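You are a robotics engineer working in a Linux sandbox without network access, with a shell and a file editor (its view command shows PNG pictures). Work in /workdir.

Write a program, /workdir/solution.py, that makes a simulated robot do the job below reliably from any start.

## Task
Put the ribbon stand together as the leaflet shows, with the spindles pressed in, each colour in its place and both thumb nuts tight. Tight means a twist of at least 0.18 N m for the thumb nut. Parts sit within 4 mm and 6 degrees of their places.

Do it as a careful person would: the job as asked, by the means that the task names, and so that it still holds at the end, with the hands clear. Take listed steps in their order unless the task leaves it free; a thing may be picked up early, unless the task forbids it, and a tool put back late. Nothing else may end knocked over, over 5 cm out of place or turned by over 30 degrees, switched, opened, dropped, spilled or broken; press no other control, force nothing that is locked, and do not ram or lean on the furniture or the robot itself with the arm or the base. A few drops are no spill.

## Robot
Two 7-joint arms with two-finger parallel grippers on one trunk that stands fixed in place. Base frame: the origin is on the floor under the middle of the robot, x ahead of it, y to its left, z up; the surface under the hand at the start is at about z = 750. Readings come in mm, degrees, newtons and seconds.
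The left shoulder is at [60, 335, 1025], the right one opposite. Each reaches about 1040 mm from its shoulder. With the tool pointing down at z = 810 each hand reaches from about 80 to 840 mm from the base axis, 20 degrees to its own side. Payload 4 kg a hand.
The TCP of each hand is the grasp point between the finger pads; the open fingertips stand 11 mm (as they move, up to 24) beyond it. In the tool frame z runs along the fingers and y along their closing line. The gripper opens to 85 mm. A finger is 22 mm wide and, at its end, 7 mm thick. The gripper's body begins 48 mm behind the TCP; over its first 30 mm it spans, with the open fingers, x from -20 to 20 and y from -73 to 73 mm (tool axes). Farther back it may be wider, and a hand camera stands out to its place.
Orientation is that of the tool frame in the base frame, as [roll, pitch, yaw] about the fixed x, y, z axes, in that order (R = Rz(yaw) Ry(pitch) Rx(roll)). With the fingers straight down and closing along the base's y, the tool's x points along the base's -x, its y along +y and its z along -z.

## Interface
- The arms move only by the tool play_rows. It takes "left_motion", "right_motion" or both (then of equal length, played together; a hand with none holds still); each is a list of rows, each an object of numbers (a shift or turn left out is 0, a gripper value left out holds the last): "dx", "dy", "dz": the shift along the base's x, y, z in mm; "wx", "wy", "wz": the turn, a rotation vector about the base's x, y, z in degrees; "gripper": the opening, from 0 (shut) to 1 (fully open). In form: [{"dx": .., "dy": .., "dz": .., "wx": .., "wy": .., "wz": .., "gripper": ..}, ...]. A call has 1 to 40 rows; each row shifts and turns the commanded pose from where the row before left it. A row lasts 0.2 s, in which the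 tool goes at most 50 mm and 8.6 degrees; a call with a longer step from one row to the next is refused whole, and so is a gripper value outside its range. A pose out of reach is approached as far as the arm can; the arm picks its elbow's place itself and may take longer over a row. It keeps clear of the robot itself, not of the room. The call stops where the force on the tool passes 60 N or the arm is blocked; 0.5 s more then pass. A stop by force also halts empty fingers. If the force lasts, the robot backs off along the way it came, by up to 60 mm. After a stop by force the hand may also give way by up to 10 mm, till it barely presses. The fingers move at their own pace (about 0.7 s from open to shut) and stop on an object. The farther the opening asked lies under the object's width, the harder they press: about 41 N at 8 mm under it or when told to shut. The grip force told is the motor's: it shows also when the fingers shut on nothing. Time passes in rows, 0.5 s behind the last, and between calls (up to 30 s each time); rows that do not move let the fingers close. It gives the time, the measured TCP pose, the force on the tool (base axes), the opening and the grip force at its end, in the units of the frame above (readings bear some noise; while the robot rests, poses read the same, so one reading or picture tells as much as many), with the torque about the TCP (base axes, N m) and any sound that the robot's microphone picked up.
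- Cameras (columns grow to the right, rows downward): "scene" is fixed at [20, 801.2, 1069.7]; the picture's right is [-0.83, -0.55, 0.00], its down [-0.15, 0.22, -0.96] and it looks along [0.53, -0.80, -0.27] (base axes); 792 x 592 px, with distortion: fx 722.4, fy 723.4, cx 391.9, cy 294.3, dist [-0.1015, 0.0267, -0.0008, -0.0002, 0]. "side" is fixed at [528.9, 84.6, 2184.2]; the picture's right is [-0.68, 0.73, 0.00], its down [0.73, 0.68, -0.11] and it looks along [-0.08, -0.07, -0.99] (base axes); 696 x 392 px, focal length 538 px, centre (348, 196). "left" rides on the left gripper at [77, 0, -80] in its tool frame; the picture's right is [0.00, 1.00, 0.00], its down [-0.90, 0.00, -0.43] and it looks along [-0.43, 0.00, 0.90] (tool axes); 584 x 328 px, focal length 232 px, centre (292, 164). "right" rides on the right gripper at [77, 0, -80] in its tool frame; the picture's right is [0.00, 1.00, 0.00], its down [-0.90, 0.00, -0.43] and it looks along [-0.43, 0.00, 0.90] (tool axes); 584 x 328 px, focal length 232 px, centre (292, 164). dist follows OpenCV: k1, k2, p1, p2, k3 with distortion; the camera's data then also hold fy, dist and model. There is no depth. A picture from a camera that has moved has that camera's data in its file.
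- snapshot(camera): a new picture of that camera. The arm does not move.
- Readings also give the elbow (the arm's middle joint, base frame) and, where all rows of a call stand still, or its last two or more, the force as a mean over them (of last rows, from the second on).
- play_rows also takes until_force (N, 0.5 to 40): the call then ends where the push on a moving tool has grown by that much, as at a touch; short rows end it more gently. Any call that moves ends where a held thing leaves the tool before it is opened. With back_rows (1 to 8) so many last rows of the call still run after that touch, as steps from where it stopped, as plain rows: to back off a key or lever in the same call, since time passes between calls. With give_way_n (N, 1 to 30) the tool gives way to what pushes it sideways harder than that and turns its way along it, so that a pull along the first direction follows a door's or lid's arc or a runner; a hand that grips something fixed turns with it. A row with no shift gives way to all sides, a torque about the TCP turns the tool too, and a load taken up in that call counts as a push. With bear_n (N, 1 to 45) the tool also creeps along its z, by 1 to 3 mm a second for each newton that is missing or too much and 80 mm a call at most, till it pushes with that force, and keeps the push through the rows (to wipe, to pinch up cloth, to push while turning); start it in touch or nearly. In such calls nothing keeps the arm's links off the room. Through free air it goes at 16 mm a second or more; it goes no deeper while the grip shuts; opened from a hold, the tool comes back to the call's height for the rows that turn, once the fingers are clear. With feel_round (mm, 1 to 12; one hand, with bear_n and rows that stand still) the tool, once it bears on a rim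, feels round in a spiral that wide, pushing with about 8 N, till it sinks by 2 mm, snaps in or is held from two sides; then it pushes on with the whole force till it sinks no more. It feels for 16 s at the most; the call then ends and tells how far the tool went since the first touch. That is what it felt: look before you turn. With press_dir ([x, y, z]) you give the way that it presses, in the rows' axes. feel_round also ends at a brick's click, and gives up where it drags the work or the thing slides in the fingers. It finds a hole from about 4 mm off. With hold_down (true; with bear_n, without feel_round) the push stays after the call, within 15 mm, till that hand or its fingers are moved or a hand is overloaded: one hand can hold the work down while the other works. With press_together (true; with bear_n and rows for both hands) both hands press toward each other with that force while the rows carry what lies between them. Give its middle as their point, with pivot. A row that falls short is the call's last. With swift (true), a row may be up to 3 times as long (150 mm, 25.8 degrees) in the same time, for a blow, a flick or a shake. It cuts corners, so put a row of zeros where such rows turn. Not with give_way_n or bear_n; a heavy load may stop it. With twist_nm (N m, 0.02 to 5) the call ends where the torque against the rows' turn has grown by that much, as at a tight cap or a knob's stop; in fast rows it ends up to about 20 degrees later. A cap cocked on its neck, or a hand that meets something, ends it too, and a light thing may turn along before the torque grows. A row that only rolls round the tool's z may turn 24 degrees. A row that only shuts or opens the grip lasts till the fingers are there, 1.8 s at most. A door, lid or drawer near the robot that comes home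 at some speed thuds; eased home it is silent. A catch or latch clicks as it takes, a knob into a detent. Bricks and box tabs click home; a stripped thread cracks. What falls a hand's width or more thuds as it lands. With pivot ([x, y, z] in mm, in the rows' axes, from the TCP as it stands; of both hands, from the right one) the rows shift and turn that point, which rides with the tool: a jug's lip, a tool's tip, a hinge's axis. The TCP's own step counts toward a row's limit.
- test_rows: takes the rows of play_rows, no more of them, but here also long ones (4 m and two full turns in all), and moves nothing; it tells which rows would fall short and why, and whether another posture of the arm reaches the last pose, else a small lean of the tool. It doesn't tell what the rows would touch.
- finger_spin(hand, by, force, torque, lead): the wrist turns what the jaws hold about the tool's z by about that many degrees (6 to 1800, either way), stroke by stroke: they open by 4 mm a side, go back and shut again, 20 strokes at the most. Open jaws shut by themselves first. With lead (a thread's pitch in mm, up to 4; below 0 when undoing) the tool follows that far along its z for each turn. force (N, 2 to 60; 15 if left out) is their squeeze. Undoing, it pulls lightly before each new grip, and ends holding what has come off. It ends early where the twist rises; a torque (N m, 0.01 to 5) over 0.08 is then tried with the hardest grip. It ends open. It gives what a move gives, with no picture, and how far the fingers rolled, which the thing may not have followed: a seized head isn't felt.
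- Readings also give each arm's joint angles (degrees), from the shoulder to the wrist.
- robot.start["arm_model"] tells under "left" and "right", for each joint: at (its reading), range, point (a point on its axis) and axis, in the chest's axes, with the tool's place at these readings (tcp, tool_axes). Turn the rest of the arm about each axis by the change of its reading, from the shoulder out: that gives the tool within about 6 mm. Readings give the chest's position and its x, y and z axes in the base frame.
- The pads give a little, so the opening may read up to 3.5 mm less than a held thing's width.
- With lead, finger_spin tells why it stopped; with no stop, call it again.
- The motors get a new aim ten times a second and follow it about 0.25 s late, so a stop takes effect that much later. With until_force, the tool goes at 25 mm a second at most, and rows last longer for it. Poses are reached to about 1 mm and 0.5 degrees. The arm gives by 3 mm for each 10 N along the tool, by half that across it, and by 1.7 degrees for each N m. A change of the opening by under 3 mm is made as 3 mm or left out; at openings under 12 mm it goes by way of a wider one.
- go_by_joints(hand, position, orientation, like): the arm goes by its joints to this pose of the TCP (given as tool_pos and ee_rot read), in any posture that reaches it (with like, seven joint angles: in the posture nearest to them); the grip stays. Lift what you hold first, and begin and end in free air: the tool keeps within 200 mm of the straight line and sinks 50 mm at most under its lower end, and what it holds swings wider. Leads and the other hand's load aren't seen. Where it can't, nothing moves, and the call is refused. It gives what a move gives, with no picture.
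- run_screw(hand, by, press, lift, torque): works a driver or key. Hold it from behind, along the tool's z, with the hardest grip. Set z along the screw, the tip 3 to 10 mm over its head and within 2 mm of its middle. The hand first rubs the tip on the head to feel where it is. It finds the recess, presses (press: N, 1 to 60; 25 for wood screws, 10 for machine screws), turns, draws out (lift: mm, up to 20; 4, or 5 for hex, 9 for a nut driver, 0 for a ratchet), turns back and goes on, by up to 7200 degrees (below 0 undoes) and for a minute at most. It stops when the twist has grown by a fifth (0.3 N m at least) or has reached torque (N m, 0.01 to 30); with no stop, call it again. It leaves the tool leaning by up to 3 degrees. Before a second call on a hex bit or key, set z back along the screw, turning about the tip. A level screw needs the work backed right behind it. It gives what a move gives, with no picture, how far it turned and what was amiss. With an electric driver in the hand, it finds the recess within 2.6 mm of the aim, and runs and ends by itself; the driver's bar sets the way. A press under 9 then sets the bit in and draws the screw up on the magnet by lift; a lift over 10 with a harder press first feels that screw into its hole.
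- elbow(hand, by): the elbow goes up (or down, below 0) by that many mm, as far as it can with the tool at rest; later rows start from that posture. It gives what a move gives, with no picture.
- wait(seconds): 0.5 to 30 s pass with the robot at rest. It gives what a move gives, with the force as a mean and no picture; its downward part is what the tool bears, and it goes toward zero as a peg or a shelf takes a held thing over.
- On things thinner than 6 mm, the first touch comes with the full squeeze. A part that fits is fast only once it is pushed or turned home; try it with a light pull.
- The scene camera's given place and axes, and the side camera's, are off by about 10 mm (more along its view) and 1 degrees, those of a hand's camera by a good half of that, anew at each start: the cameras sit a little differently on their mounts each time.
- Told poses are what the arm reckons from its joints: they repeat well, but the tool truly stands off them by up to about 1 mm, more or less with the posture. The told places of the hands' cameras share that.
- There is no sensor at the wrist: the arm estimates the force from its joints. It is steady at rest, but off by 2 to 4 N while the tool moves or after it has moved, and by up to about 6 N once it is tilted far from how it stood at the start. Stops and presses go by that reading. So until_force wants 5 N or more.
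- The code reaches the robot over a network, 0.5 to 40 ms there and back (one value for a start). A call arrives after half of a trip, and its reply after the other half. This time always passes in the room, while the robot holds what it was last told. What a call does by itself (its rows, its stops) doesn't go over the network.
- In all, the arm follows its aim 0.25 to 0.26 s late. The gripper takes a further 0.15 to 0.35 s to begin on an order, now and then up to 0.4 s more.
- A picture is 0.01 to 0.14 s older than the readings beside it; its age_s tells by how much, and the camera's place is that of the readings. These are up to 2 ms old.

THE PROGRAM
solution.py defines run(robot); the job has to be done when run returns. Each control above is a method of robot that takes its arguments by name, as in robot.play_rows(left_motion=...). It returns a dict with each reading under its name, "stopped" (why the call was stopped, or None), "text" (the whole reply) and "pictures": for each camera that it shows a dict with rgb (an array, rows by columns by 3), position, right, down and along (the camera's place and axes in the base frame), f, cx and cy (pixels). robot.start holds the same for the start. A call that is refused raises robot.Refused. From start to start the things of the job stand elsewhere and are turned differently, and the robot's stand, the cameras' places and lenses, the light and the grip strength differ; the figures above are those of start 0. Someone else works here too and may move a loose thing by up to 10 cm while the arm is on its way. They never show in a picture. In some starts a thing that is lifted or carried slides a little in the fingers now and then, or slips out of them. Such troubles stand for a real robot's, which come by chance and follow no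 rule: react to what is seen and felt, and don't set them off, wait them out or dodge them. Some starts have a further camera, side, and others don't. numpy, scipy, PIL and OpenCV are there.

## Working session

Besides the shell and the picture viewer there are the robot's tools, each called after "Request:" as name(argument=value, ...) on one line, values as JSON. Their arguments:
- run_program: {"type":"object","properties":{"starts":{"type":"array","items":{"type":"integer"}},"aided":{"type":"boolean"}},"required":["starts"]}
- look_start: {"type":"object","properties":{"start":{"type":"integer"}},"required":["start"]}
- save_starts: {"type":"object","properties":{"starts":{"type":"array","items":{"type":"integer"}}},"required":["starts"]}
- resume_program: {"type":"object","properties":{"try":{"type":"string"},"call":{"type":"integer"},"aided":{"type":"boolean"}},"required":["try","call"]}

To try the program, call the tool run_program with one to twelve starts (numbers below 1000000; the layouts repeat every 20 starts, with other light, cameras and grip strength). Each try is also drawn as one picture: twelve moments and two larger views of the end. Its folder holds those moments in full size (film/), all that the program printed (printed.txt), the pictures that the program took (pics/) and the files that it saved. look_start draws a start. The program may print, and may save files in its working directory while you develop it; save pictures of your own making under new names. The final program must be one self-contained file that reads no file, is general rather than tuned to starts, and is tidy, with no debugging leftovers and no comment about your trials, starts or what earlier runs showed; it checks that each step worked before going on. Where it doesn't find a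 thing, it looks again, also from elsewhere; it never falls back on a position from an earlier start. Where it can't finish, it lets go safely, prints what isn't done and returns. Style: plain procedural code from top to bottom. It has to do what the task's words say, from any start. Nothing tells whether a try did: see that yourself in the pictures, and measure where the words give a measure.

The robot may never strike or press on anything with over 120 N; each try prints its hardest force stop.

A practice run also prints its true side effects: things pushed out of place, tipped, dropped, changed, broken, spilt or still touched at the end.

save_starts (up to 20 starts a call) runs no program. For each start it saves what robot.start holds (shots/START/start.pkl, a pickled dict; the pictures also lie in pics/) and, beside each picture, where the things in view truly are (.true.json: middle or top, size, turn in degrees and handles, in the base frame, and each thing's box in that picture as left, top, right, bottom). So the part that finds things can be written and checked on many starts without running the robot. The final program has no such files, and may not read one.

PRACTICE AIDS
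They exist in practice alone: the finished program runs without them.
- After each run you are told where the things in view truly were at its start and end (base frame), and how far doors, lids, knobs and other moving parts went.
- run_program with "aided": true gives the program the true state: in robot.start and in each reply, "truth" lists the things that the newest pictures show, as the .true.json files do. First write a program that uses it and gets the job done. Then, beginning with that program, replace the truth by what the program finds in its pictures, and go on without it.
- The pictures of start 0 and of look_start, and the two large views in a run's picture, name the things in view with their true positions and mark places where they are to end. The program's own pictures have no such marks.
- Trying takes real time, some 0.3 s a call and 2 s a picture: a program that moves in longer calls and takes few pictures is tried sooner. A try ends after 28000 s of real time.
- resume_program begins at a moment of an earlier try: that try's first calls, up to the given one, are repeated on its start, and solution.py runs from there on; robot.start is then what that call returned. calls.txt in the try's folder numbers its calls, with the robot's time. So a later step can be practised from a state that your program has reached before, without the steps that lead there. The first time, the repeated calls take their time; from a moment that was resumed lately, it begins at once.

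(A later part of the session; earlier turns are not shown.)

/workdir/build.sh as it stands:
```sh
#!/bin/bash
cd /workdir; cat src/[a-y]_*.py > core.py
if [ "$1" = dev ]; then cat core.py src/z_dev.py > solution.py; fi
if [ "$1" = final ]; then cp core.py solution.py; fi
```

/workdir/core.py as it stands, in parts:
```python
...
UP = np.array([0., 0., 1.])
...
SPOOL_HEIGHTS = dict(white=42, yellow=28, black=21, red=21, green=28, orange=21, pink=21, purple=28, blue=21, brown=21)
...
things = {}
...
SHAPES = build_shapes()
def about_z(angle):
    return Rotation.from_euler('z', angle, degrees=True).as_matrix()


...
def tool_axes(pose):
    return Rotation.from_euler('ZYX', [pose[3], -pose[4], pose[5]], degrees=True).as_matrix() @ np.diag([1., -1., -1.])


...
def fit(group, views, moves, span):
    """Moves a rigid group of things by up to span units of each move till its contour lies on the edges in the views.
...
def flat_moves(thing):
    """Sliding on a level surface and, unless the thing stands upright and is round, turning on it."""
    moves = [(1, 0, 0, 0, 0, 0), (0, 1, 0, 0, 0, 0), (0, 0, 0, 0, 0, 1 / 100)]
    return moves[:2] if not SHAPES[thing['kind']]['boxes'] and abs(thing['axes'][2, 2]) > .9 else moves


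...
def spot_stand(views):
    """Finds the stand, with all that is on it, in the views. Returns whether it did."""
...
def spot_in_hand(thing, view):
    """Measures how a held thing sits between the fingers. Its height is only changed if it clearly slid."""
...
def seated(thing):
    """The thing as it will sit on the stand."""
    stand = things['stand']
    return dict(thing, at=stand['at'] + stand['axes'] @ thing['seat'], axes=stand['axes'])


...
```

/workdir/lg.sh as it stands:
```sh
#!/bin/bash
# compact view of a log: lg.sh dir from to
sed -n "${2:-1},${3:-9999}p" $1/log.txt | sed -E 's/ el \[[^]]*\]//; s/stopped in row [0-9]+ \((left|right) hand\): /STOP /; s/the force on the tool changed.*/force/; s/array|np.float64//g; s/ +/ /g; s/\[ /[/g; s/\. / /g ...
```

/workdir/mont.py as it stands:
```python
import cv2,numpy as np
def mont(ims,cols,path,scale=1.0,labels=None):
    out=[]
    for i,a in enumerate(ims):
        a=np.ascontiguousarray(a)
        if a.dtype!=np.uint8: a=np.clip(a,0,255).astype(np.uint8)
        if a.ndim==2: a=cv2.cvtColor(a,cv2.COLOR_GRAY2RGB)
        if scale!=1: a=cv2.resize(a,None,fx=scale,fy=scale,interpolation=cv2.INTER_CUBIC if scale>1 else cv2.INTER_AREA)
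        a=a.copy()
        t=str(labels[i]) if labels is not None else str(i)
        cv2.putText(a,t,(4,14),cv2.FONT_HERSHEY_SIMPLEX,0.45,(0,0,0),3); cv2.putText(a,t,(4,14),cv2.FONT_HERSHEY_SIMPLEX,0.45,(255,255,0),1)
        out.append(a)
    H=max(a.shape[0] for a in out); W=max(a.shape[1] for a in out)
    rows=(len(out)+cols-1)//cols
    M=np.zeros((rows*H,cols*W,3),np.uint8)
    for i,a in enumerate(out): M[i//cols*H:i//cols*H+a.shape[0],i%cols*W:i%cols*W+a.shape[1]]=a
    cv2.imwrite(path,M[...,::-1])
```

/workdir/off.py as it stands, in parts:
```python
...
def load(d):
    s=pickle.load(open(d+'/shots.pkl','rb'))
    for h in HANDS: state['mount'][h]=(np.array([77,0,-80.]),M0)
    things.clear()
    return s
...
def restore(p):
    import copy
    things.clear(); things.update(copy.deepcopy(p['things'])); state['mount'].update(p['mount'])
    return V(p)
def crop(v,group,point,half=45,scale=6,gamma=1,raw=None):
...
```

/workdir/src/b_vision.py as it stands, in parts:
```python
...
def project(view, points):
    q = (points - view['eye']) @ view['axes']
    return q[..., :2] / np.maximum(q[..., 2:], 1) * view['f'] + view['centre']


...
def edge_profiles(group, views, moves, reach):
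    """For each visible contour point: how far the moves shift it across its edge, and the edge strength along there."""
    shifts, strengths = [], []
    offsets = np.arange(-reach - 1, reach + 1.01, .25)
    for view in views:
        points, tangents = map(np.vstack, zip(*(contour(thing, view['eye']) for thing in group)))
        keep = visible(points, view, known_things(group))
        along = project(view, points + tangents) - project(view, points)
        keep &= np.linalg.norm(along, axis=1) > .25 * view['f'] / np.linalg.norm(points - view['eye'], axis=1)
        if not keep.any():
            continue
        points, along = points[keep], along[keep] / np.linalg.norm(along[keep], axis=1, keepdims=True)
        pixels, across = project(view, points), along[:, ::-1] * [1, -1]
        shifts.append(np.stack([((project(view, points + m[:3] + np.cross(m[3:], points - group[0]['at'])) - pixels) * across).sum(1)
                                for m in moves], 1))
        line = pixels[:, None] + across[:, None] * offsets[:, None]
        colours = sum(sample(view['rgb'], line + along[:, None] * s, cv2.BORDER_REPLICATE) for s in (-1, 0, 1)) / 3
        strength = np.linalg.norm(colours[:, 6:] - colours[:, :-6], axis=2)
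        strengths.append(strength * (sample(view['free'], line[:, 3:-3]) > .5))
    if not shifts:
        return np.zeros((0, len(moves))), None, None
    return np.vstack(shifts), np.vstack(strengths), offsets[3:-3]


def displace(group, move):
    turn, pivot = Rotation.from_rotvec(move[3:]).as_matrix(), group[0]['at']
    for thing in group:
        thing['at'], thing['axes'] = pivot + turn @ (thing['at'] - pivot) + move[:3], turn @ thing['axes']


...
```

```bash
cd /workdir && cat > t26.py <<'E'
from off import *
ims=[]
for d in ('runs/014_start40','runs/014_start43','runs/014_start51'):
    s=load(d)
    for i,p in enumerate(s):
        if p['tag']!='line_up': continue
        v=restore(p); t=[t for t in things.values() if t['state']=='held'][0]
        if t['kind']!='nut': continue
        spot_in_hand(t,v); spot_stand([v])
        g=[x for x in things.values() if x['state']=='placed']
        print(d,i,things['stand']['at'],t['at']-seated(t)['at'])
        if len(ims)<8 and (i%2==0 or '40' in d or '51' in d): ims.append(crop(v,[t,things['stand']]+g,t['at']-5*UP,62,4,.8,p['rgb']))
mont(ims,4,'v/m.png')
E
python3 t26.py
```

```text
runs/014_start40 78 [516.46   1.02 751.48] [-1.24 -1.11 12.82]
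runs/014_start40 79 [516.53   1.37 751.5 ] [ 0.62 -0.05 15.99]
runs/014_start40 84 [515.64  -0.38 752.42] [ 0.33  1.8  14.98]
runs/014_start40 85 [515.37   0.16 751.86] [-0.5  -0.87 17.54]
runs/014_start43 76 [566.07   0.34 751.37] [-1.18 -1.06 14.61]
runs/014_start43 77 [565.97   0.16 751.44] [-0.3   0.27 15.89]
runs/014_start43 82 [565.55  -0.42 749.88] [ 0.14  1.35 16.91]
runs/014_start43 83 [565.7   -0.65 749.96] [-0.19  0.72 15.34]
runs/014_start51 75 [677.93  14.19 749.23] [-0.09 -1.12 16.19]
runs/014_start51 76 [677.9   14.35 749.37] [ 0.98 -0.52 15.8 ]
```

View /workdir/v/m.png

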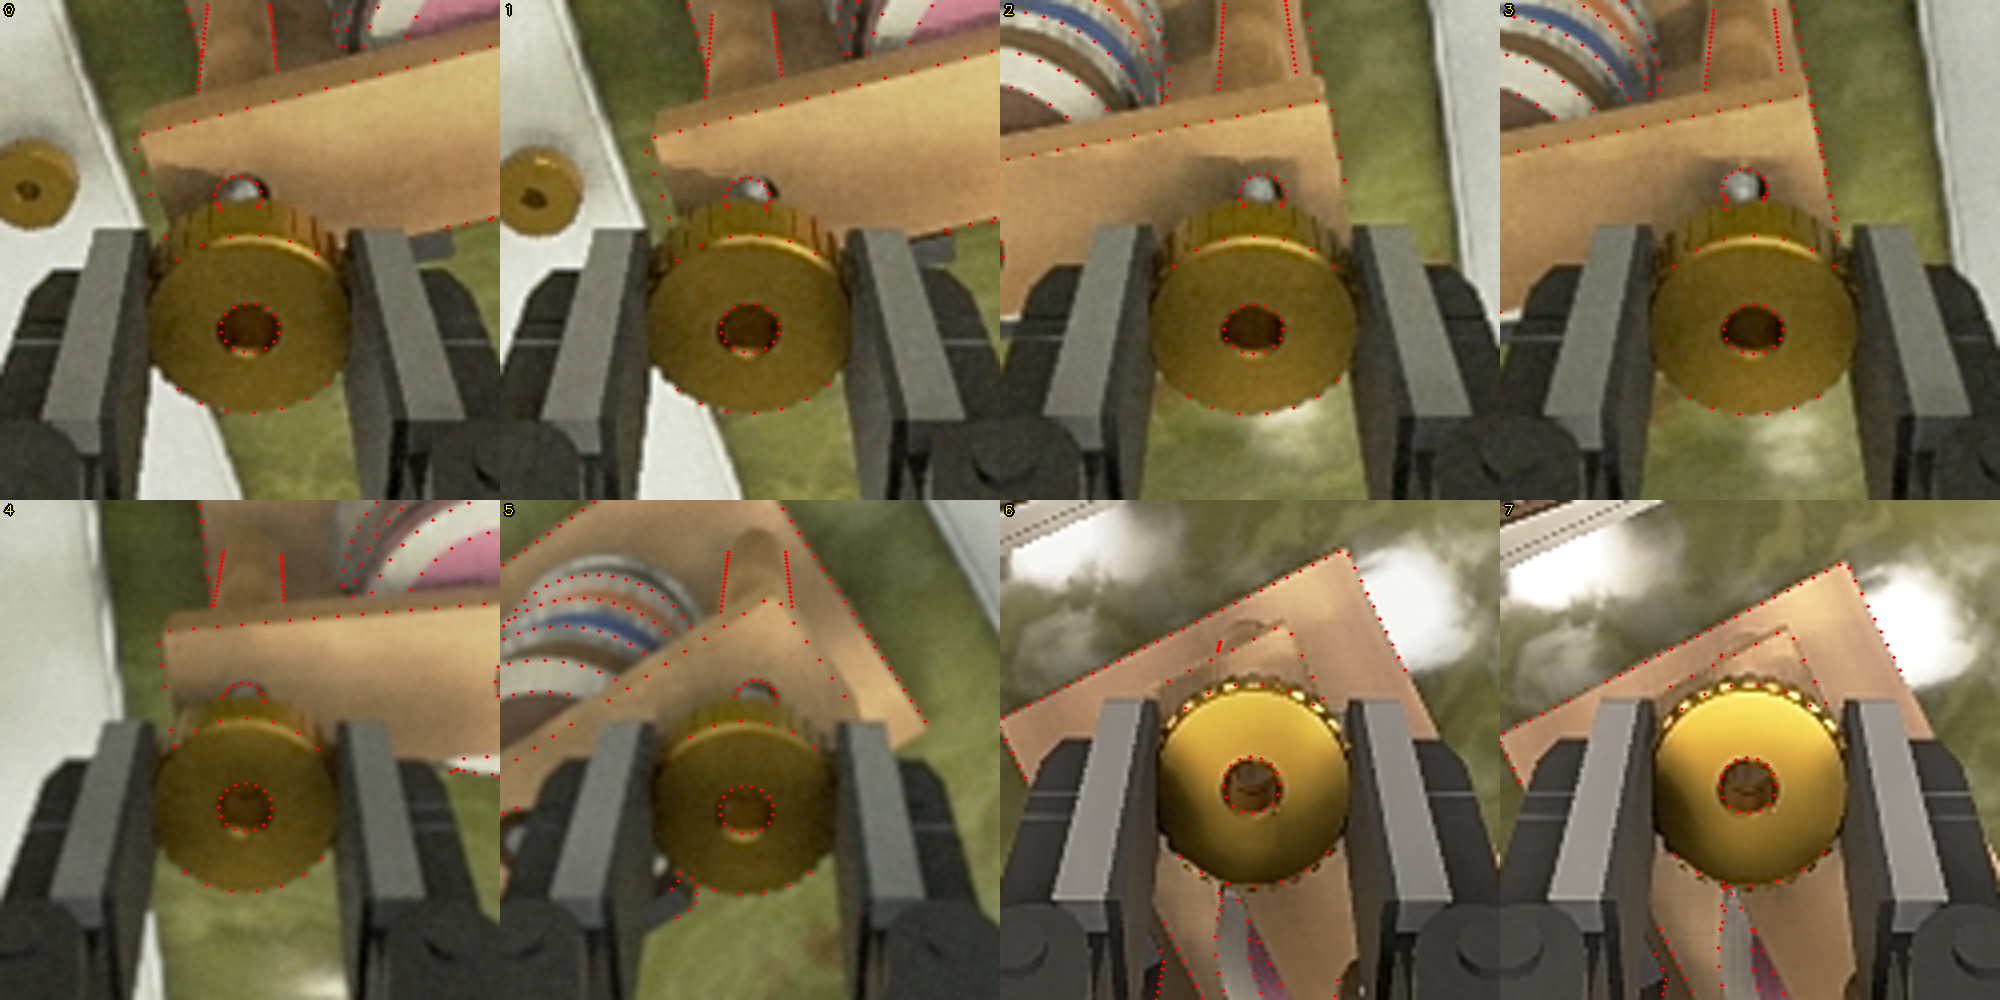

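```bash
cd /workdir && for d in runs/014_start{43,51}; do ./lg.sh $d | grep -E -B5 "PLACE nut|TAKE nut|TIGHT nut . True" | grep -E " [78] $|spin|STOP" | cut -c1-170; done; ls runs; grep -n -i "nut" runs/00[789]*/printed.txt runs/010*/printed.txt | head -20
```

```text
 495.0 move l [546.3 203.3 782.9 0.9 8 0 ] err [0.1 0.2 0 -0.4 0.2 -0.1] F [-0.2, 0.3, -0.4] o 42.5 8 
 505.3 move l [580.6 132 913.7 -5.4 10.4 0.3] err [0.3 -0.1 2.1 -0.1 0.2 -0.1] F [-0.3, 0.6, 1.7] o 25.9 7 
 512.8 move l [583.9 132.4 913.5 -21.2 0 0 ] err [0.2 -0.2 0.3 -0.1 -0.1 0.1] F [-0.3, -0.8, -0.3] o 42.5 8 
 702.4 spin True [583.2 132.1 909.7 -48.1 0.5 0.1] fingers rolled: 553.0 strokes: 6 stopped: the twist at the wrist rose to the torque asked for
 711.3 move l [587.5 239.3 782.9 -34.4 8 0 ] err [-0.1 -0 -0.8 0.2 -0.2 -0.3] F [-0.7, 0.7, 0.2] o 42.5 8 
 722.8 move l [581.4 -131.4 911.1 -33.6 9 -0.3] err [-0.2 1.2 0.6 0 -0.1 0.1] F [-1.7, 2.5, 0.5] o 25.9 7 
 736.0 move r [582.2 -131.3 909.8 21.1 0 0 ] err [0.2 0.3 -0.5 -0.1 0.1 -0 ] F [-0.2, -1.6, -0.1] o 42.5 8 
 924.5 spin True [582.8 -131.5 901.4 -2.9 0.3 0.5] fingers rolled: 553.0 strokes: 6 stopped: the twist at the wrist rose to the torque asked for
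 489.0 move l [628.8 242.6 782.7 -25.4 24 0 ] err [-0.1 0.4 -0.1 0.2 -0.1 -0.2] F [1.5, -1.9, 2.0] o 42.5 8 
 500.3 move l [803.5 5.6 910.5 -23.9 23.2 -0.1] err [1.1 -0.6 0.8 -0.2 0.3 -0 ] F [3.9, -1.4, 3.7] o 26.0 7 
002_start0
003_start0
004_start0
005_start0
006_start0
007_start0
008_start0
009_start0
010_start0
011_start21
011_start23
011_start24
011_start26
011_start31
011_start32
011_start33
011_start38
012_start40
012_start41
012_start51
013_start40
013_start41
013_start43
013_start44
013_start51
013_start52
014_start40
014_start41
014_start43
014_start44
014_start51
014_start52
```

```bash
cd /workdir && for d in runs/014_start*; do echo $d; ./lg.sh $d | grep -E "inhand|bear|STOP|reach|heard|SEATED.*False|stand False" | grep -v "held thing left" | awk '/inhand/{ if ($0 ~ /False/) print; else {s=$0; sub(/.*shift \[/,"",s); sub(/\].*/,"",s); split(s,a," "); if (a[1]^2+a[2]^2+a[3]^2>6) print}; next} {print}' | cut -c1-150; done
```

```text
runs/014_start40
 77.7 bear l 26 {} True [535.5 80.9 831.3 -36 0.1 -0.1] heard: snap
 104.5 move l [533.7 0.7 848 -27.1 -0.2 0.1] err [0.1 -0.5 1.6 0.1 -0.2 -0.1] F [1.4, -0.9, 0.4] o 11.9 7 STOP force
 107.0 bear l 26 {} True [535.7 -1 828.2 -27.1 0.1 0 ] heard: snap
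 137.1 bear l 26 {} True [535.8 -83.2 828.3 -33.3 0.9 0.4] heard: snap
 223.2 move l [534.5 -82 831 -49.4 1.4 0.1] err [-0.7 -0.1 66.5 -0.1 -0.3 -0 ] F [0.4, 0.4, 0.2] o 55.4 7 STOP force
 342.8 move l [534.2 82.5 865.2 -44.1 1.7 -0 ] err [-0.3 0 32.9 -0 -0.1 -0.1] F [-0.6, -0.3, 1.4] o 54.7 7 STOP force
 459.7 inhand guide True shift [-0.9 -0.1 3.6] tilt 0.2 q0.83 n78 vs truth [0.4 -1.7 -3.8] tilt 0
runs/014_start41
 77.4 move l [645.5 52.6 848.6 -33.7 0.4 0.2] err [-0.3 0.1 1.4 0.3 -0.1 -0.2] F [-1.1, -1.7, 1.9] o 11.5 7 STOP force
 79.9 bear l 26 {} True [646.5 52.1 848.5 -33.4 0.9 0.1] heard: snap
 110.7 bear l 26 {} True [569 28.9 840.5 -15.3 1.3 0.1] heard: snap
 140.5 bear l 26 {} True [488.5 6.7 840.7 -13.5 1.1 0.1] heard: snap
runs/014_start43
 72.9 bear l 26 {} True [585.9 80.6 847.8 -33.7 -0.4 0 ] heard: snap
 103.7 bear l 26 {} True [585.1 -0.8 848.1 -32.7 0.5 0 ] heard: snap
 131.5 move l [582.4 -81.4 847.9 -22.5 8.1 0 ] err [0.3 -0.2 13.4 0 -0.1 -0 ] F [-1.8, 0.7, -2.3] o 11.9 7 STOP force
 137.5 bear l 26 {} True [583.6 -82.2 847.2 -22.3 8.7 -0.1] heard: snap
 253.8 move r [583.2 82.4 842.9 54.5 -0.7 -0.1] err [0.4 0.6 2 -0 -0 0.1] F [1.2, -0.6, 1.1] o 55.4 7 STOP force
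 367.3 move r [583.1 -0.2 863.1 24.6 -0.6 -0 ] err [0.6 0.5 2.1 0.1 0.1 0.2] F [3.6, -0.3, 1.7] o 56.2 7 STOP force
 446.6 inhand guide True shift [3.6 -1.2 -0.6] tilt 0.9 q0.55 n57 vs truth [-2.2 1 0.4] tilt 1
 449.1 inhand guide True shift [-3.8 -0.3 3.8] tilt 1.9 q0.60 n93 vs truth [-2.4 -2 -3.7] tilt 2
runs/014_start44
 69.1 inhand spindle 1 True shift [-3.3 0.8 4.3] tilt 1.4 q0.56 n34 vs truth [-1.2 -1.6 -4.5] tilt 0
 74.4 move l [460.5 142.5 852.8 -33.6 1.1 0 ] err [1.2 0.3 9.5 -0 -0.1 0.2] F [-1.2, 2.5, 1.3] o 11.6 7 STOP force
 76.8 move l [460.5 142.5 858.3 -33.6 1.1 0 ] err [0.3 -0.3 3.9 -0 0.1 0.2] F [-0.3, 2.0, 0.7] o 11.6 7 STOP force
 83.5 bear l 20 {'feel_round': 4} True [458.6 142.2 848.5 -33.6 1.2 0.8] the left tool went since the first touch: [-1.9, 0.2, -13.9] heard: snap STOP
 103.9 inhand spindle 2 True shift [-2 0.9 3.9] tilt 0.7 q0.59 n36 vs truth [0 -1.2 -4.3] tilt 1
 109.1 move l [547.2 144.8 852 10.3 -2 0.3] err [0.2 -0.2 10.5 -0.1 -0.1 -0.1] F [-2.5, 1.4, 1.9] o 11.9 7 STOP force
 111.6 move l [547.2 144.8 858.5 10.3 -2 0.3] err [0.5 -0.3 4.1 -0.1 -0.1 -0.1] F [-1.3, 0.7, 1.1] o 11.9 7 STOP force
 118.3 bear l 20 {'feel_round': 4} True [543 145.1 848.5 10.4 -1.6 -0.8] the left tool went since the first touch: [-5.0, 0.8, -14.1] heard: snap STOP
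 144.3 move l [624.2 145.4 847.7 5.3 0.7 -0.2] err [-0.3 0.3 1.7 0.1 -0.1 -0.2] F [-1.7, 0.5, 2.5] o 11.6 7 STOP force
 146.8 bear l 26 {} True [624.9 145.2 848.3 5.4 1 -0.3] heard: snap
runs/014_start51
 74.8 bear l 26 {} True [758.4 1.3 846.4 -25.6 26 -0.1] heard: snap
 102.7 move l [676.1 -3.4 846.8 -12.7 15.8 -0.2] err [-0.2 -0.2 2.7 -0.1 -0 0 ] F [1.0, -0.2, 2.2] o 12.0 7 STOP force
 107.4 bear l 26 {} True [677.9 -3.8 847.9 -12.6 16.7 -0.2] heard: snap
 135.6 move l [596.6 -8.2 847.6 -24.6 0.8 0 ] err [0.2 -0.2 2.4 -0.2 -0.2 -0 ] F [1.5, -1.3, 1.0] o 12.0 7 STOP force
 140.3 bear l 26 {} True [599.6 -9.9 833.1 -24.4 1.5 0 ] heard: snap
 441.8 inhand guide True shift [-1.7 0 4.4] tilt 1.3 q0.65 n79 vs truth [-1.4 -0.9 -4.5] tilt 1
 1283.0 SEATED nut 1 False q0.34 n39 
runs/014_start52
 74.5 bear l 26 {} True [684.2 231.7 847.6 30.4 1.4 0 ] heard: snap
 105.9 bear l 26 {} True [684.5 149.4 844.4 -0.5 8.9 -0.1] heard: snap
 134.2 move l [681.5 68.2 848 -23.2 8.2 -0 ] err [-0 -0.3 2 0 0 0 ] F [1.1, 1.1, 1.7] o 12.0 7 STOP force
 136.7 bear l 26 {} True [683.8 67.1 843.8 -23.1 9.1 0.1] heard: snap
```

```bash
cd /workdir && cat > t27.py <<'E'
from off import *
import sys
H={'stand':137,'spindle':119,'bar':12,'guide':40,**SPOOL_HEIGHTS}
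def tru(p,t):
    key={'stand':'base','bar':'top bar'}.get(t['kind'],t['kind'])
    c=t['at']+t['axes'][:,2]*H[t['kind']]/2
    x=min([x for x in p['truth'] if key in x['name']],key=lambda x:np.linalg.norm(c-x['centre']))
    return c-x['centre'],x
R={}
for d in sorted(glob.glob('runs/014_*')):
    s=load(d)
    for i,p in enumerate(s):
        if p['tag']!='line_up' or s[i-1]['tag']!='take': continue
        v=restore(p); t=[t for t in things.values() if t['state']=='held'][0]
        if t['kind']=='nut': continue
        e0=tru(p,t)[0]
        spot_stand([v]); dz=things['stand']['at'][2]-750; es=tru(p,things['stand'])[0]
        tool=tool_axes(v['pose']); ax=about_z(v['pose'][3])
        arm = t['at'] - v['pose'][:3] - tool[:, 2] * 12
        size = max(60, np.linalg.norm(SHAPES[t['kind']]['edges'][:, :3], axis=1).max())
        level = [np.r_[np.cross(tool[:, 1], UP), 0, 0, 0], np.r_[np.cross(tool[:, 1], arm), tool[:, 1]] / size]
        side = [np.r_[tool[:, 1], 0, 0, 0], np.r_[np.cross(UP, arm), UP] / size / 2][:len(flat_moves(t)) - 1]
        out=[]
        for mv in (level[:1],level,level+[np.r_[UP,0,0,0]]):
            tr=dict(t); fit([tr],[v],mv,7); q=fit([tr],[v],mv+side,1)[0]
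            e=tru(p,tr)[0]; tl=(tr['axes'][:,2]@ax)[0]*57.3
            out.append(np.r_[q,((e-es*[1,1,0])@ax),tl])
        k='spool' if t['kind'] in SPOOL_HEIGHTS else t['kind']
        R.setdefault(k,[]).append((d[-2:],p['cam'][0],t['name'],round(v['pose'][4]),round(dz,1),e0[2].round(1),out))
for k,rows in R.items():
    print(k)
    for r in rows:
        if k!='spool': print(*r[:6],' | '.join(' '.join(f'{x:.2f}' if j==0 else f'{x:4.1f}' for j,x in enumerate(o)) for o in r[6]))
    A=np.array([r[6] for r in rows]); print('mean',A.mean(0).round(2).tolist()); print('std',A.std(0).round(2).tolist())
E
python3 t27.py
```

```text
spindle
40 l spindle 1 0 0.4 0.2 0.69 -1.7 -1.4  0.2 -0.2 | 0.80 -1.1 -1.4  0.2 -0.7 | 0.80 -1.0 -1.4  0.3 -0.7
40 l spindle 2 0 0.7 0.4 0.68 -2.1 -0.7  0.4 -0.1 | 0.80 -1.5 -0.7  0.4 -0.7 | 0.81 -1.1 -0.7  0.9 -0.4
40 l spindle 3 0 1.2 0.4 0.69 -1.2 -0.6  0.4  0.1 | 0.85 -0.8 -0.6  0.4 -0.4 | 0.90 -1.3 -0.6 -0.2 -0.8
41 l spindle 1 0 0.8 0.1 0.68  0.4 -0.2  0.1 -0.2 | 0.68  0.5 -0.2  0.1 -0.1 | 0.70  0.0 -0.2 -0.5 -0.3
41 l spindle 2 0 0.7 -0.2 0.69  0.2  0.3 -0.2 -0.3 | 0.69  0.2  0.4 -0.2 -0.3 | 0.69  0.4  0.3  0.1 -0.1
41 l spindle 3 0 0.8 0.2 0.65  0.3  0.3  0.2 -0.0 | 0.64 -0.2  0.3  0.2  0.6 | 0.69 -1.0  0.2 -0.6  0.3
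43 l spindle 1 0 1.4 -0.0 0.57 -0.8  0.2 -0.0 -0.1 | 0.55 -3.2  0.0 -0.1 -3.7 | 0.55 -1.4 -0.1  2.2 -2.6
43 l spindle 2 0 0.6 0.4 0.64 -0.2  1.1  0.4  0.2 | 0.63 -2.3  1.1  0.3 -2.7 | 0.61 -1.1  1.2  1.7 -1.8
43 l spindle 3 8 0.2 0.3 0.58 -0.6  0.8  0.3 -0.3 | 0.57 -0.7  0.9  0.3 -0.1 | 0.65 -1.4  0.6 -1.6 -0.8
44 l spindle 1 0 0.3 -0.2 0.54  0.4 -0.4 -0.2 -0.1 | 0.42 -2.6 -0.3 -0.3 -2.8 | 0.56 -1.1 -0.1 -4.5  1.4
44 l spindle 2 0 1.0 -0.4 0.42 -0.2  0.3 -0.4 -0.2 | 0.55  2.8  0.5 -0.5  2.8 | 0.59 -0.4  0.3 -4.3  0.7
44 l spindle 3 0 0.6 0.7 0.66  0.6 -0.3  0.7 -0.1 | 0.71  0.0 -0.3  0.7  0.4 | 0.80 -0.9 -0.4 -0.4 -0.3
51 l spindle 1 24 -0.2 0.1 0.58  0.3 -0.8  0.1 -0.0 | 0.67  0.2 -0.8  0.1  0.4 | 0.72  1.0 -0.8  3.3  0.9
51 l spindle 2 15 -0.6 0.4 0.72  0.5 -0.8  0.4 -0.1 | 0.76  0.0 -0.8  0.4  0.5 | 0.83 -0.6 -0.8 -1.1  0.1
51 l spindle 3 1 -0.7 -0.3 0.69  1.8 -1.0 -0.3 -0.3 | 0.77  1.7 -1.1 -0.3  0.1 | 0.73 -0.8 -1.0 -2.6 -0.8
52 l spindle 1 0 -1.0 -0.5 0.77  0.5 -0.9 -0.5 -0.0 | 0.76  0.4 -0.8 -0.5  0.1 | 0.76  0.6 -0.8 -0.3  0.2
52 l spindle 2 8 -0.5 0.4 0.81  0.5 -0.5  0.4 -0.1 | 0.81  0.5 -0.5  0.4 -0.1 | 0.81  0.4 -0.5  0.2 -0.2
52 l spindle 3 8 -0.2 0.1 0.78  0.1 -0.1  0.1  0.2 | 0.79  0.1 -0.1  0.1  0.1 | 0.81 -0.2 -0.1 -0.5 -0.1
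mean [[0.66, -0.06, -0.26, 0.12, -0.09], [0.69, -0.33, -0.25, 0.09, -0.36], [0.72, -0.55, -0.28, -0.44, -0.3]]
std [[0.09, 0.9, 0.65, 0.32, 0.15], [0.11, 1.41, 0.65, 0.33, 1.42], [0.1, 0.74, 0.61, 1.93, 0.9]]
spool
mean [[0.76, 0.42, 0.1, -0.07, -0.06], [0.79, 0.39, 0.11, -0.07, 0.19], [0.82, 0.83, 0.1, 0.41, -0.38]]
std [[0.09, 1.01, 0.67, 0.34, 0.17], [0.06, 1.06, 0.67, 0.34, 0.72], [0.05, 0.77, 0.67, 0.8, 0.54]]
guide
40 r guide 0 -0.6 -0.2 0.78 -1.2 -0.5 -0.2 -0.3 | 0.76 -1.3 -0.5 -1.2  1.1 | 0.83 -1.3 -0.5 -3.8 -0.0
43 r guide 0 -0.7 -0.2 0.57  0.9  0.5 -0.2 -0.1 | 0.57  0.9  0.4  0.4 -0.9 | 0.55  0.7  0.4  1.0  0.8
51 r guide 8 0.2 0.1 0.62 -1.0 -0.8  0.1  0.0 | 0.63 -1.0 -0.7  0.1 -0.1 | 0.65 -1.3 -0.8 -4.5  1.3
mean [[0.66, -0.43, -0.24, -0.1, -0.13], [0.65, -0.46, -0.27, -0.22, 0.03], [0.68, -0.65, -0.28, -2.43, 0.68]]
std [[0.09, 0.93, 0.53, 0.15, 0.12], [0.08, 0.98, 0.51, 0.68, 0.83], [0.12, 0.94, 0.52, 2.44, 0.56]]
bar
40 r bar 0 0.3 -0.8 0.74  1.1  0.2 -0.8  0.3 | 0.82  1.4  0.2 -0.8  0.7 | 0.85  0.3  0.2 -1.5  0.7
43 l bar 0 1.2 0.1 0.73 -1.3  0.9  0.1  0.4 | 0.72 -1.1  0.9  0.1 -1.0 | 0.72 -1.1  0.9  0.3 -0.9
51 r bar 8 0.0 -0.0 0.61 -0.2 -0.3 -0.0  0.1 | 0.66 -0.0 -0.3 -0.0  1.0 | 0.78 -0.2 -0.2 -1.5  0.6
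mean [[0.69, -0.14, 0.24, -0.23, 0.27], [0.73, 0.07, 0.27, -0.24, 0.27], [0.78, -0.34, 0.27, -0.9, 0.12]]
std [[0.06, 1.01, 0.48, 0.4, 0.12], [0.07, 1.01, 0.48, 0.4, 0.87], [0.05, 0.56, 0.46, 0.84, 0.75]]
```

```bash
cd /workdir && python3 - <<'E'
p='src/b_vision.py'; s=open(p).read()
s=s.replace("""        along = project(view, points + tangents) - project(view, points)
""","""        if 'focus' in view:
            keep &= np.linalg.norm(points - view['focus'], axis=1) < 50
        along = project(view, points + tangents) - project(view, points)
""")
open(p,'w').write(s)
E
./build.sh; cat > t28.py <<'E'
from off import *
import copy
rows=[]
for d in sorted(glob.glob('runs/01[34]_*')):
    s=load(d)
    for i,p in enumerate(s):
        if p['tag']!='line_up' or s[i-1]['tag']!='take': continue
        restore(p); t0=[t for t in things.values() if t['state']=='held'][0]
        if t0['kind']!='spindle': continue
        grip=t0['grip']; p=s[i+1]; out=[]
        for usedz,local,foc in ((0,0,0),(0,0,1),(1,0,1),(1,1,1),(0,1,1)):
            v=restore(p); t=things[t0['name']]; tool=tool_axes(v['pose']); ax=about_z(v['pose'][3])
            t['at'],t['axes']=v['pose'][:3]+tool@grip[0],tool@grip[1]
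            spot_stand([v]); st=things['stand']; dz=st['at'][2]-750
            group=[st]+[x for x in things.values() if x['state']=='placed']
            if usedz:
                v['eye']=v['eye']-dz*UP; displace(group,np.r_[0,0,-dz,0,0,0])
            if local: fit(group,[dict(v,focus=seated(t)['at']+13*UP)],flat_moves(st)[:2],0)
            fit([t],[dict(v,focus=t['at']) if foc else v],flat_moves(t)[:2],6)
            c=t['at']+t['axes'][:,2]*59.5
            x=min([x for x in p['truth'] if 'spindle' in x['name']],key=lambda x:np.linalg.norm(c-x['centre']))
            # true seat from the end truth
            ends=[y for y in s[-1]['truth'] if 'spindle' in y['name']]
            b=[y for y in p['truth'] if 'base' in y['name']][0]
            seat=np.array(b['centre'])+about_z(b['yaw']+90)@t['seat']
            # the truth is of the centre; the commanded tilt is known
            tl=(tool@grip[1])[:,2]
            e=(t['at']-(x['centre']-tl*59.5))-(seated(t)['at']-seat)
            out.append((e@ax)[:2])
        rows.append(out); print(d[5:],t['name'][-1],round(dz,1),*[o.round(1) for o in out])
A=np.array(rows); print(np.sqrt((A**2).mean(0))); print(A.mean(0))
E
python3 t28.py
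```

```text
013_start40 1 0.1 [-0.6 -0. ] [-0.6 -0.1] [-0.5 -0. ] [-0.6 -0.1] [-0.6 -0.1]
013_start40 2 0.4 [-0.2  0.2] [-0.5  0.2] [-0.3  0.2] [-0.3  0.1] [-0.5  0.1]
013_start40 3 0.8 [-0.9  0.2] [-0.7  0.1] [-0.4  0.2] [-0.5  0.3] [-0.8  0.3]
013_start41 1 0.3 [ 0.2 -0.6] [-0.2 -0.5] [-0.1 -0.5] [ 0.1 -0.4] [ 0.  -0.4]
013_start41 2 0.1 [0.1 0.3] [-0.6  0.3] [-0.6  0.3] [-0.2  0.4] [-0.2  0.4]
013_start41 3 -0.2 [-0.3  0.2] [-0.8  0.3] [-0.8  0.3] [-0.5  0.5] [-0.4  0.5]
013_start43 1 0.8 [-0.6  0.6] [-0.3  0.3] [0.1 0.3] [0.3 0.1] [-0.1  0.1]
013_start43 2 0.5 [-0.4  0.6] [-0.4  0.6] [-0.2  0.6] [-0.   0.2] [-0.3  0.2]
013_start43 3 0.0 [-0.2  0.2] [-0.3  0. ] [-0.3 -0. ] [-0.5  0.1] [-0.5  0.2]
013_start44 1 0.2 [ 0.5 -0.4] [ 0.4 -0.2] [ 0.5 -0.2] [ 0.6 -0.2] [ 0.5 -0.2]
013_start44 2 0.3 [0.1 0.1] [-0.1  0.2] [-0.   0.2] [0.3 0.2] [0.2 0.2]
013_start44 3 0.5 [0.2 0.2] [0.  0.3] [0.2 0.3] [0.6 0.2] [0.4 0.2]
013_start51 1 -0.6 [-0.5 -0.3] [-0.4 -0.7] [-0.4 -0.7] [-0.4 -0.8] [-0.4 -0.8]
013_start51 2 -0.6 [ 0.5 -0.4] [-0.5 -0.2] [-0.6 -0.2] [0.2 0.1] [0.6 0.2]
013_start51 3 -0.3 [ 0.5 -0.8] [-1.1 -0.9] [-1.2 -0.9] [-1.  -0.8] [-0.9 -0.8]
013_start52 1 -0.6 [0.7 0.7] [-0.6  0.8] [-0.8  0.8] [-0.7  0.9] [-0.5  0.9]
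013_start52 2 -0.7 [ 0.7 -0.4] [-1.1 -0.3] [-1.4 -0.3] [-1.3 -0.2] [-1.  -0.2]
013_start52 3 -0.1 [0.2 0.5] [-0.3  0.6] [-0.4  0.6] [-0.4  0.6] [-0.3  0.6]
014_start40 1 0.5 [-0.7 -0.4] [-0.4 -0.4] [-0.1 -0.3] [-0.2 -0.3] [-0.4 -0.4]
014_start40 2 0.4 [-0.9  0. ] [-0.4  0.1] [-0.3  0.1] [-0.3  0.1] [-0.5  0.1]
014_start40 3 1.5 [-1.1  0.4] [-0.7  0.4] [-0.1  0.4] [-0.1  0.5] [-0.7  0.5]
014_start41 1 0.3 [-0.1 -0.6] [-0.3 -0.4] [-0.2 -0.4] [ 0.1 -0.3] [-0.  -0.3]
014_start41 2 -0.0 [0.5 0.4] [0.  0.5] [-0.   0.5] [0.4 0.7] [0.4 0.7]
014_start41 3 0.1 [-0.6  0.4] [-1.1  0.6] [-1.   0.6] [-0.8  0.8] [-0.8  0.8]
014_start43 1 0.9 [-0.8  0.5] [-0.6  0.3] [-0.2  0.3] [0.  0.1] [-0.4  0.1]
014_start43 2 0.4 [-0.6  0.3] [-0.6  0.2] [-0.4  0.2] [-0.2 -0.3] [-0.5 -0.2]
014_start43 3 0.1 [-0.4  0.8] [-0.6  0.5] [-0.5  0.5] [-0.8  0.7] [-0.9  0.7]
014_start44 1 0.5 [ 0.3 -0.5] [ 0.2 -0.3] [ 0.3 -0.3] [ 0.4 -0.4] [ 0.2 -0.4]
014_start44 2 0.2 [ 0.2 -0. ] [ 0.3 -0. ] [ 0.3 -0. ] [ 0.6 -0.1] [ 0.5 -0.1]
014_start44 3 0.5 [0.5 0.2] [-0.1  0.2] [0.1 0.2] [0.3 0.1] [0.1 0.1]
014_start51 1 -0.5 [-0.5 -1. ] [-0.5 -1. ] [-0.6 -1. ] [-0.5 -1.2] [-0.4 -1.2]
014_start51 2 -0.9 [ 0.7 -0.7] [-0.6 -0.7] [-0.8 -0.7] [-1.  -0.8] [-0.7 -0.8]
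014_start51 3 -0.6 [ 0.8 -0.6] [-0.  -0.4] [-0.3 -0.5] [-0.2 -0.3] [ 0.1 -0.3]
014_start52 1 -0.8 [ 0.2 -0. ] [-0.9  0. ] [-1.2  0. ] [-1.2  0.1] [-0.9  0.1]
014_start52 2 -0.4 [-0.3  0.4] [-0.7  0.4] [-0.8  0.4] [-0.8  0.4] [-0.7  0.4]
014_start52 3 -0.1 [-0.1 -0.2] [-0.5 -0.2] [-0.5 -0.2] [-0.6 -0.1] [-0.5 -0.1]
[[0.53 0.45]
 [0.56 0.44]
 [0.58 0.44]
 [0.57 0.47]
 [0.54 0.47]]
[[-0.07  0.01]
 [-0.43  0.02]
 [-0.37  0.02]
 [-0.25  0.02]
 [-0.31  0.03]]
```

```bash
cd /workdir && ls && wc -l src/*.py && cat build.sh && cat src/a_geom.py
```

```text
build.sh
cal0.pkl
core.py
lg.sh
lib0.py
lib1.py
mont.py
mot.py
off.py
pics
runs
shots
solution.py
src
start0
t1.py
t10.py
t11.py
t12.py
t13.py
t14.py
t15.py
t16.py
t17.py
t18.py
t19.py
t2.py
t20.py
t21.py
t22.py
t23.py
t24.py
t25.py
t26.py
t27.py
t28.py
t3.py
t4.py
t5.py
t6.py
t7.py
t8.py
t9.py
tr.py
v
vz.py
  120 src/a_geom.py
  264 src/b_vision.py
  197 src/c_find.py
  155 src/d_move.py
  111 src/e_plan.py
  320 src/f_job.py
   67 src/z_dev.py
 1234 total
#!/bin/bash
cd /workdir; cat src/[a-y]_*.py > core.py
if [ "$1" = dev ]; then cat core.py src/z_dev.py > solution.py; fi
if [ "$1" = final ]; then cp core.py solution.py; fi
"""Puts the ribbon stand together with two arms and their hand cameras.

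Lengths are in mm, angles in degrees. A hand's pose is [x, y, z, yaw, lean, roll]: yaw is the side its camera is
on, and lean tips the fingers toward that side. A thing is a dict with its kind, the middle of its foot (at), its
axes and its state (loose, lost, held or placed).
"""
import itertools
import math

import cv2
import numpy as np
from scipy.optimize import least_squares, linear_sum_assignment
from scipy.spatial.transform import Rotation

HANDS = ('left', 'right')
UP = np.array([0., 0., 1.])
TABLE, TRAY = 750., 754.
WORKSPACE = (260, 900, -540, 680)

# The stand's x points from the guide to the spindles, its y to the leaflet's left.
BASE_TOP, POST_TOP, STUD_TOP = 20.5, 115., 137.
SPINDLE_X, SPINDLE_YS, POST_YS, GUIDE_X = 18., (82., 0., -82.), (132., -132.), -42.
SPINDLE_FOOT, COLLAR_TOP = 7., 24.
STACKS = (('white', 'red', 'pink'), ('yellow', 'green', 'purple'), ('black', 'orange', 'blue', 'brown'))
SPOOL_HEIGHTS = dict(white=42, yellow=28, black=21, red=21, green=28, orange=21, pink=21, purple=28, blue=21, brown=21)

state = {'aim': {}, 'mount': {}, 'working': None}
things = {}


# ---------------------------------------------------------------- shapes

def polyline(corners, spacing=4.):
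    """Rows of a point and its tangent along a closed polygon."""
    corners = np.array(corners, float)
    rows = []
    for a, b in zip(corners, np.roll(corners, -1, 0)):
        length = np.linalg.norm(b - a)
        n = max(1, int(length / spacing))
        rows += [np.r_[a + (b - a) * (i + .5) / n, (b - a) / length] for i in range(n)]
    return np.array(rows)


def ring(x, y, z, radius, spacing=3.5):
    """Rows of a point and its tangent along a level circle."""
    a = np.linspace(0, 2 * np.pi, max(16, int(2 * np.pi * radius / spacing)), endpoint=False)
    return np.c_[x + radius * np.cos(a), y + radius * np.sin(a), z + 0 * a, -np.sin(a), np.cos(a), 0 * a]


def rectangle(x, y, z, hx, hy):
    return polyline([(x - hx, y - hy, z), (x + hx, y - hy, z), (x + hx, y + hy, z), (x - hx, y + hy, z)])


def build_shapes():
    """Each kind's sharp edges, its rods (x, y, radius, foot, top) and its boxes (x, y, half x, half y, foot, top)."""
    shapes = {}
    shapes['stand'] = (
        [rectangle(0, 0, BASE_TOP, 55, 145)] + [ring(SPINDLE_X, y, BASE_TOP, 6.2) for y in SPINDLE_YS]
        + [ring(SPINDLE_X, y, POST_TOP, 8) for y in POST_YS]
        + [rectangle(GUIDE_X, y, 34, 8.2, 9.2) for y in (-105.3, 105.3)],
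        [(SPINDLE_X, y, 8, BASE_TOP, POST_TOP) for y in POST_YS] + [(SPINDLE_X, y, 3, POST_TOP, STUD_TOP) for y in POST_YS],
        [(0, 0, 55, 145, 0, BASE_TOP)] + [(GUIDE_X, y, 8.2, 9.2, BASE_TOP, 34) for y in (-105.3, 105.3)])
    shapes['spindle'] = ([ring(0, 0, 111, 6), ring(0, 0, 119, 3)],
                         [(0, 0, 6, 0, 111), (0, 0, 4.5, 111, 115), (0, 0, 3, 115, 119), (0, 0, 11, 14, 17)], [])
    for colour, height in SPOOL_HEIGHTS.items():
        radii = (6.4, 28) if colour == 'white' else (6.4, 9.2, 21.6, 28)
        shapes[colour] = ([ring(0, 0, height, r) for r in radii], [(0, 0, 28, 0, height)], [])
    comb = [(-110, 0), (-110, 40)]
    for y in (-82, 0, 82):
        comb += [(y - 13, 40), (y - 13, 16), (y + 13, 16), (y + 13, 40)]
    comb += [(110, 40), (110, 0)]
    shapes['guide'] = (
        [polyline([(x, y, z) for y, z in comb]) for x in (-4, 4)], [],
        [(0, 0, 4, 110, 0, 16)] + [(0, y, 4, half, 14, 40) for y, half in ((-102.5, 7.5), (-41, 28), (41, 28), (102.5, 7.5))])
    shapes['bar'] = (
        [rectangle(0, 0, 12, 14, 145)] + [ring(0, y, 12, 7) for y in SPINDLE_YS] + [ring(0, y, 12, 3.6) for y in POST_YS],
        [], [(0, 0, 14, 145, 0, 12)])
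    shapes['nut'] = ([ring(0, 0, 14.3, 3.6), ring(0, 0, 14.3, 13)], [(0, 0, 13, 6, 14.3), (0, 0, 6, 0, 6)], [])
    return {kind: dict(edges=np.vstack(edges), rods=rods, boxes=boxes) for kind, (edges, rods, boxes) in shapes.items()}


SHAPES = build_shapes()


def about_z(angle):
    return Rotation.from_euler('z', angle, degrees=True).as_matrix()


def heading(vector):
    return math.degrees(math.atan2(vector[1], vector[0]))


def wrapped(angle):
    return (angle + 180) % 360 - 180


def tool_axes(pose):
    return Rotation.from_euler('ZYX', [pose[3], -pose[4], pose[5]], degrees=True).as_matrix() @ np.diag([1., -1., -1.])


def fingertip(opening):
    """How far the fingertips stand beyond the TCP."""
    return math.sqrt(57.15 ** 2 - (opening / 2 - 5.5) ** 2) - 32.9


def gripper_parts(opening):
    """The gripper as convex outlines in the tool's y and z, each with its extent along x."""
    pad, tip = opening / 2, fingertip(opening)
    swing = math.radians(34) - math.asin((pad - 5.5) / 57.15)
    knuckle_y, knuckle_z = 30.6 + 31.8 * math.cos(swing), -83 + 31.8 * math.sin(swing)
    finger = [(pad, tip), (pad + 7, tip), (pad + 8, tip - 19), (pad + 14, tip - 38), (pad, tip - 38)]
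    outer = [(pad + 1, tip - 38), (pad + 14, tip - 38), (pad + 30, tip - 48), (knuckle_y + 6, knuckle_z + 4),
             (knuckle_y + 4, knuckle_z - 7), (26, -90)]
    inner = [(pad + 2, tip - 39), (pad + 14, tip - 41), (pad + 14, tip - 49), (18, -82), (6, -82), (6, -72)]
    parts = [([(side * y, z) for y, z in outline], -half, half)
             for side in (-1, 1) for outline, half in ((finger, 11), (outer, 13), (inner, 20))]
    for half_y, z0, z1, x0, x1 in ((22, -48, -80, -20, 20), (40, -76, -200, -40, 40), (28, -74, -120, -60, -28),
                                   (46, -68, -115, 40, 100)):
        parts.append(([(-half_y, z0), (half_y, z0), (half_y, z1), (-half_y, z1)], x0, x1))
    return parts
```

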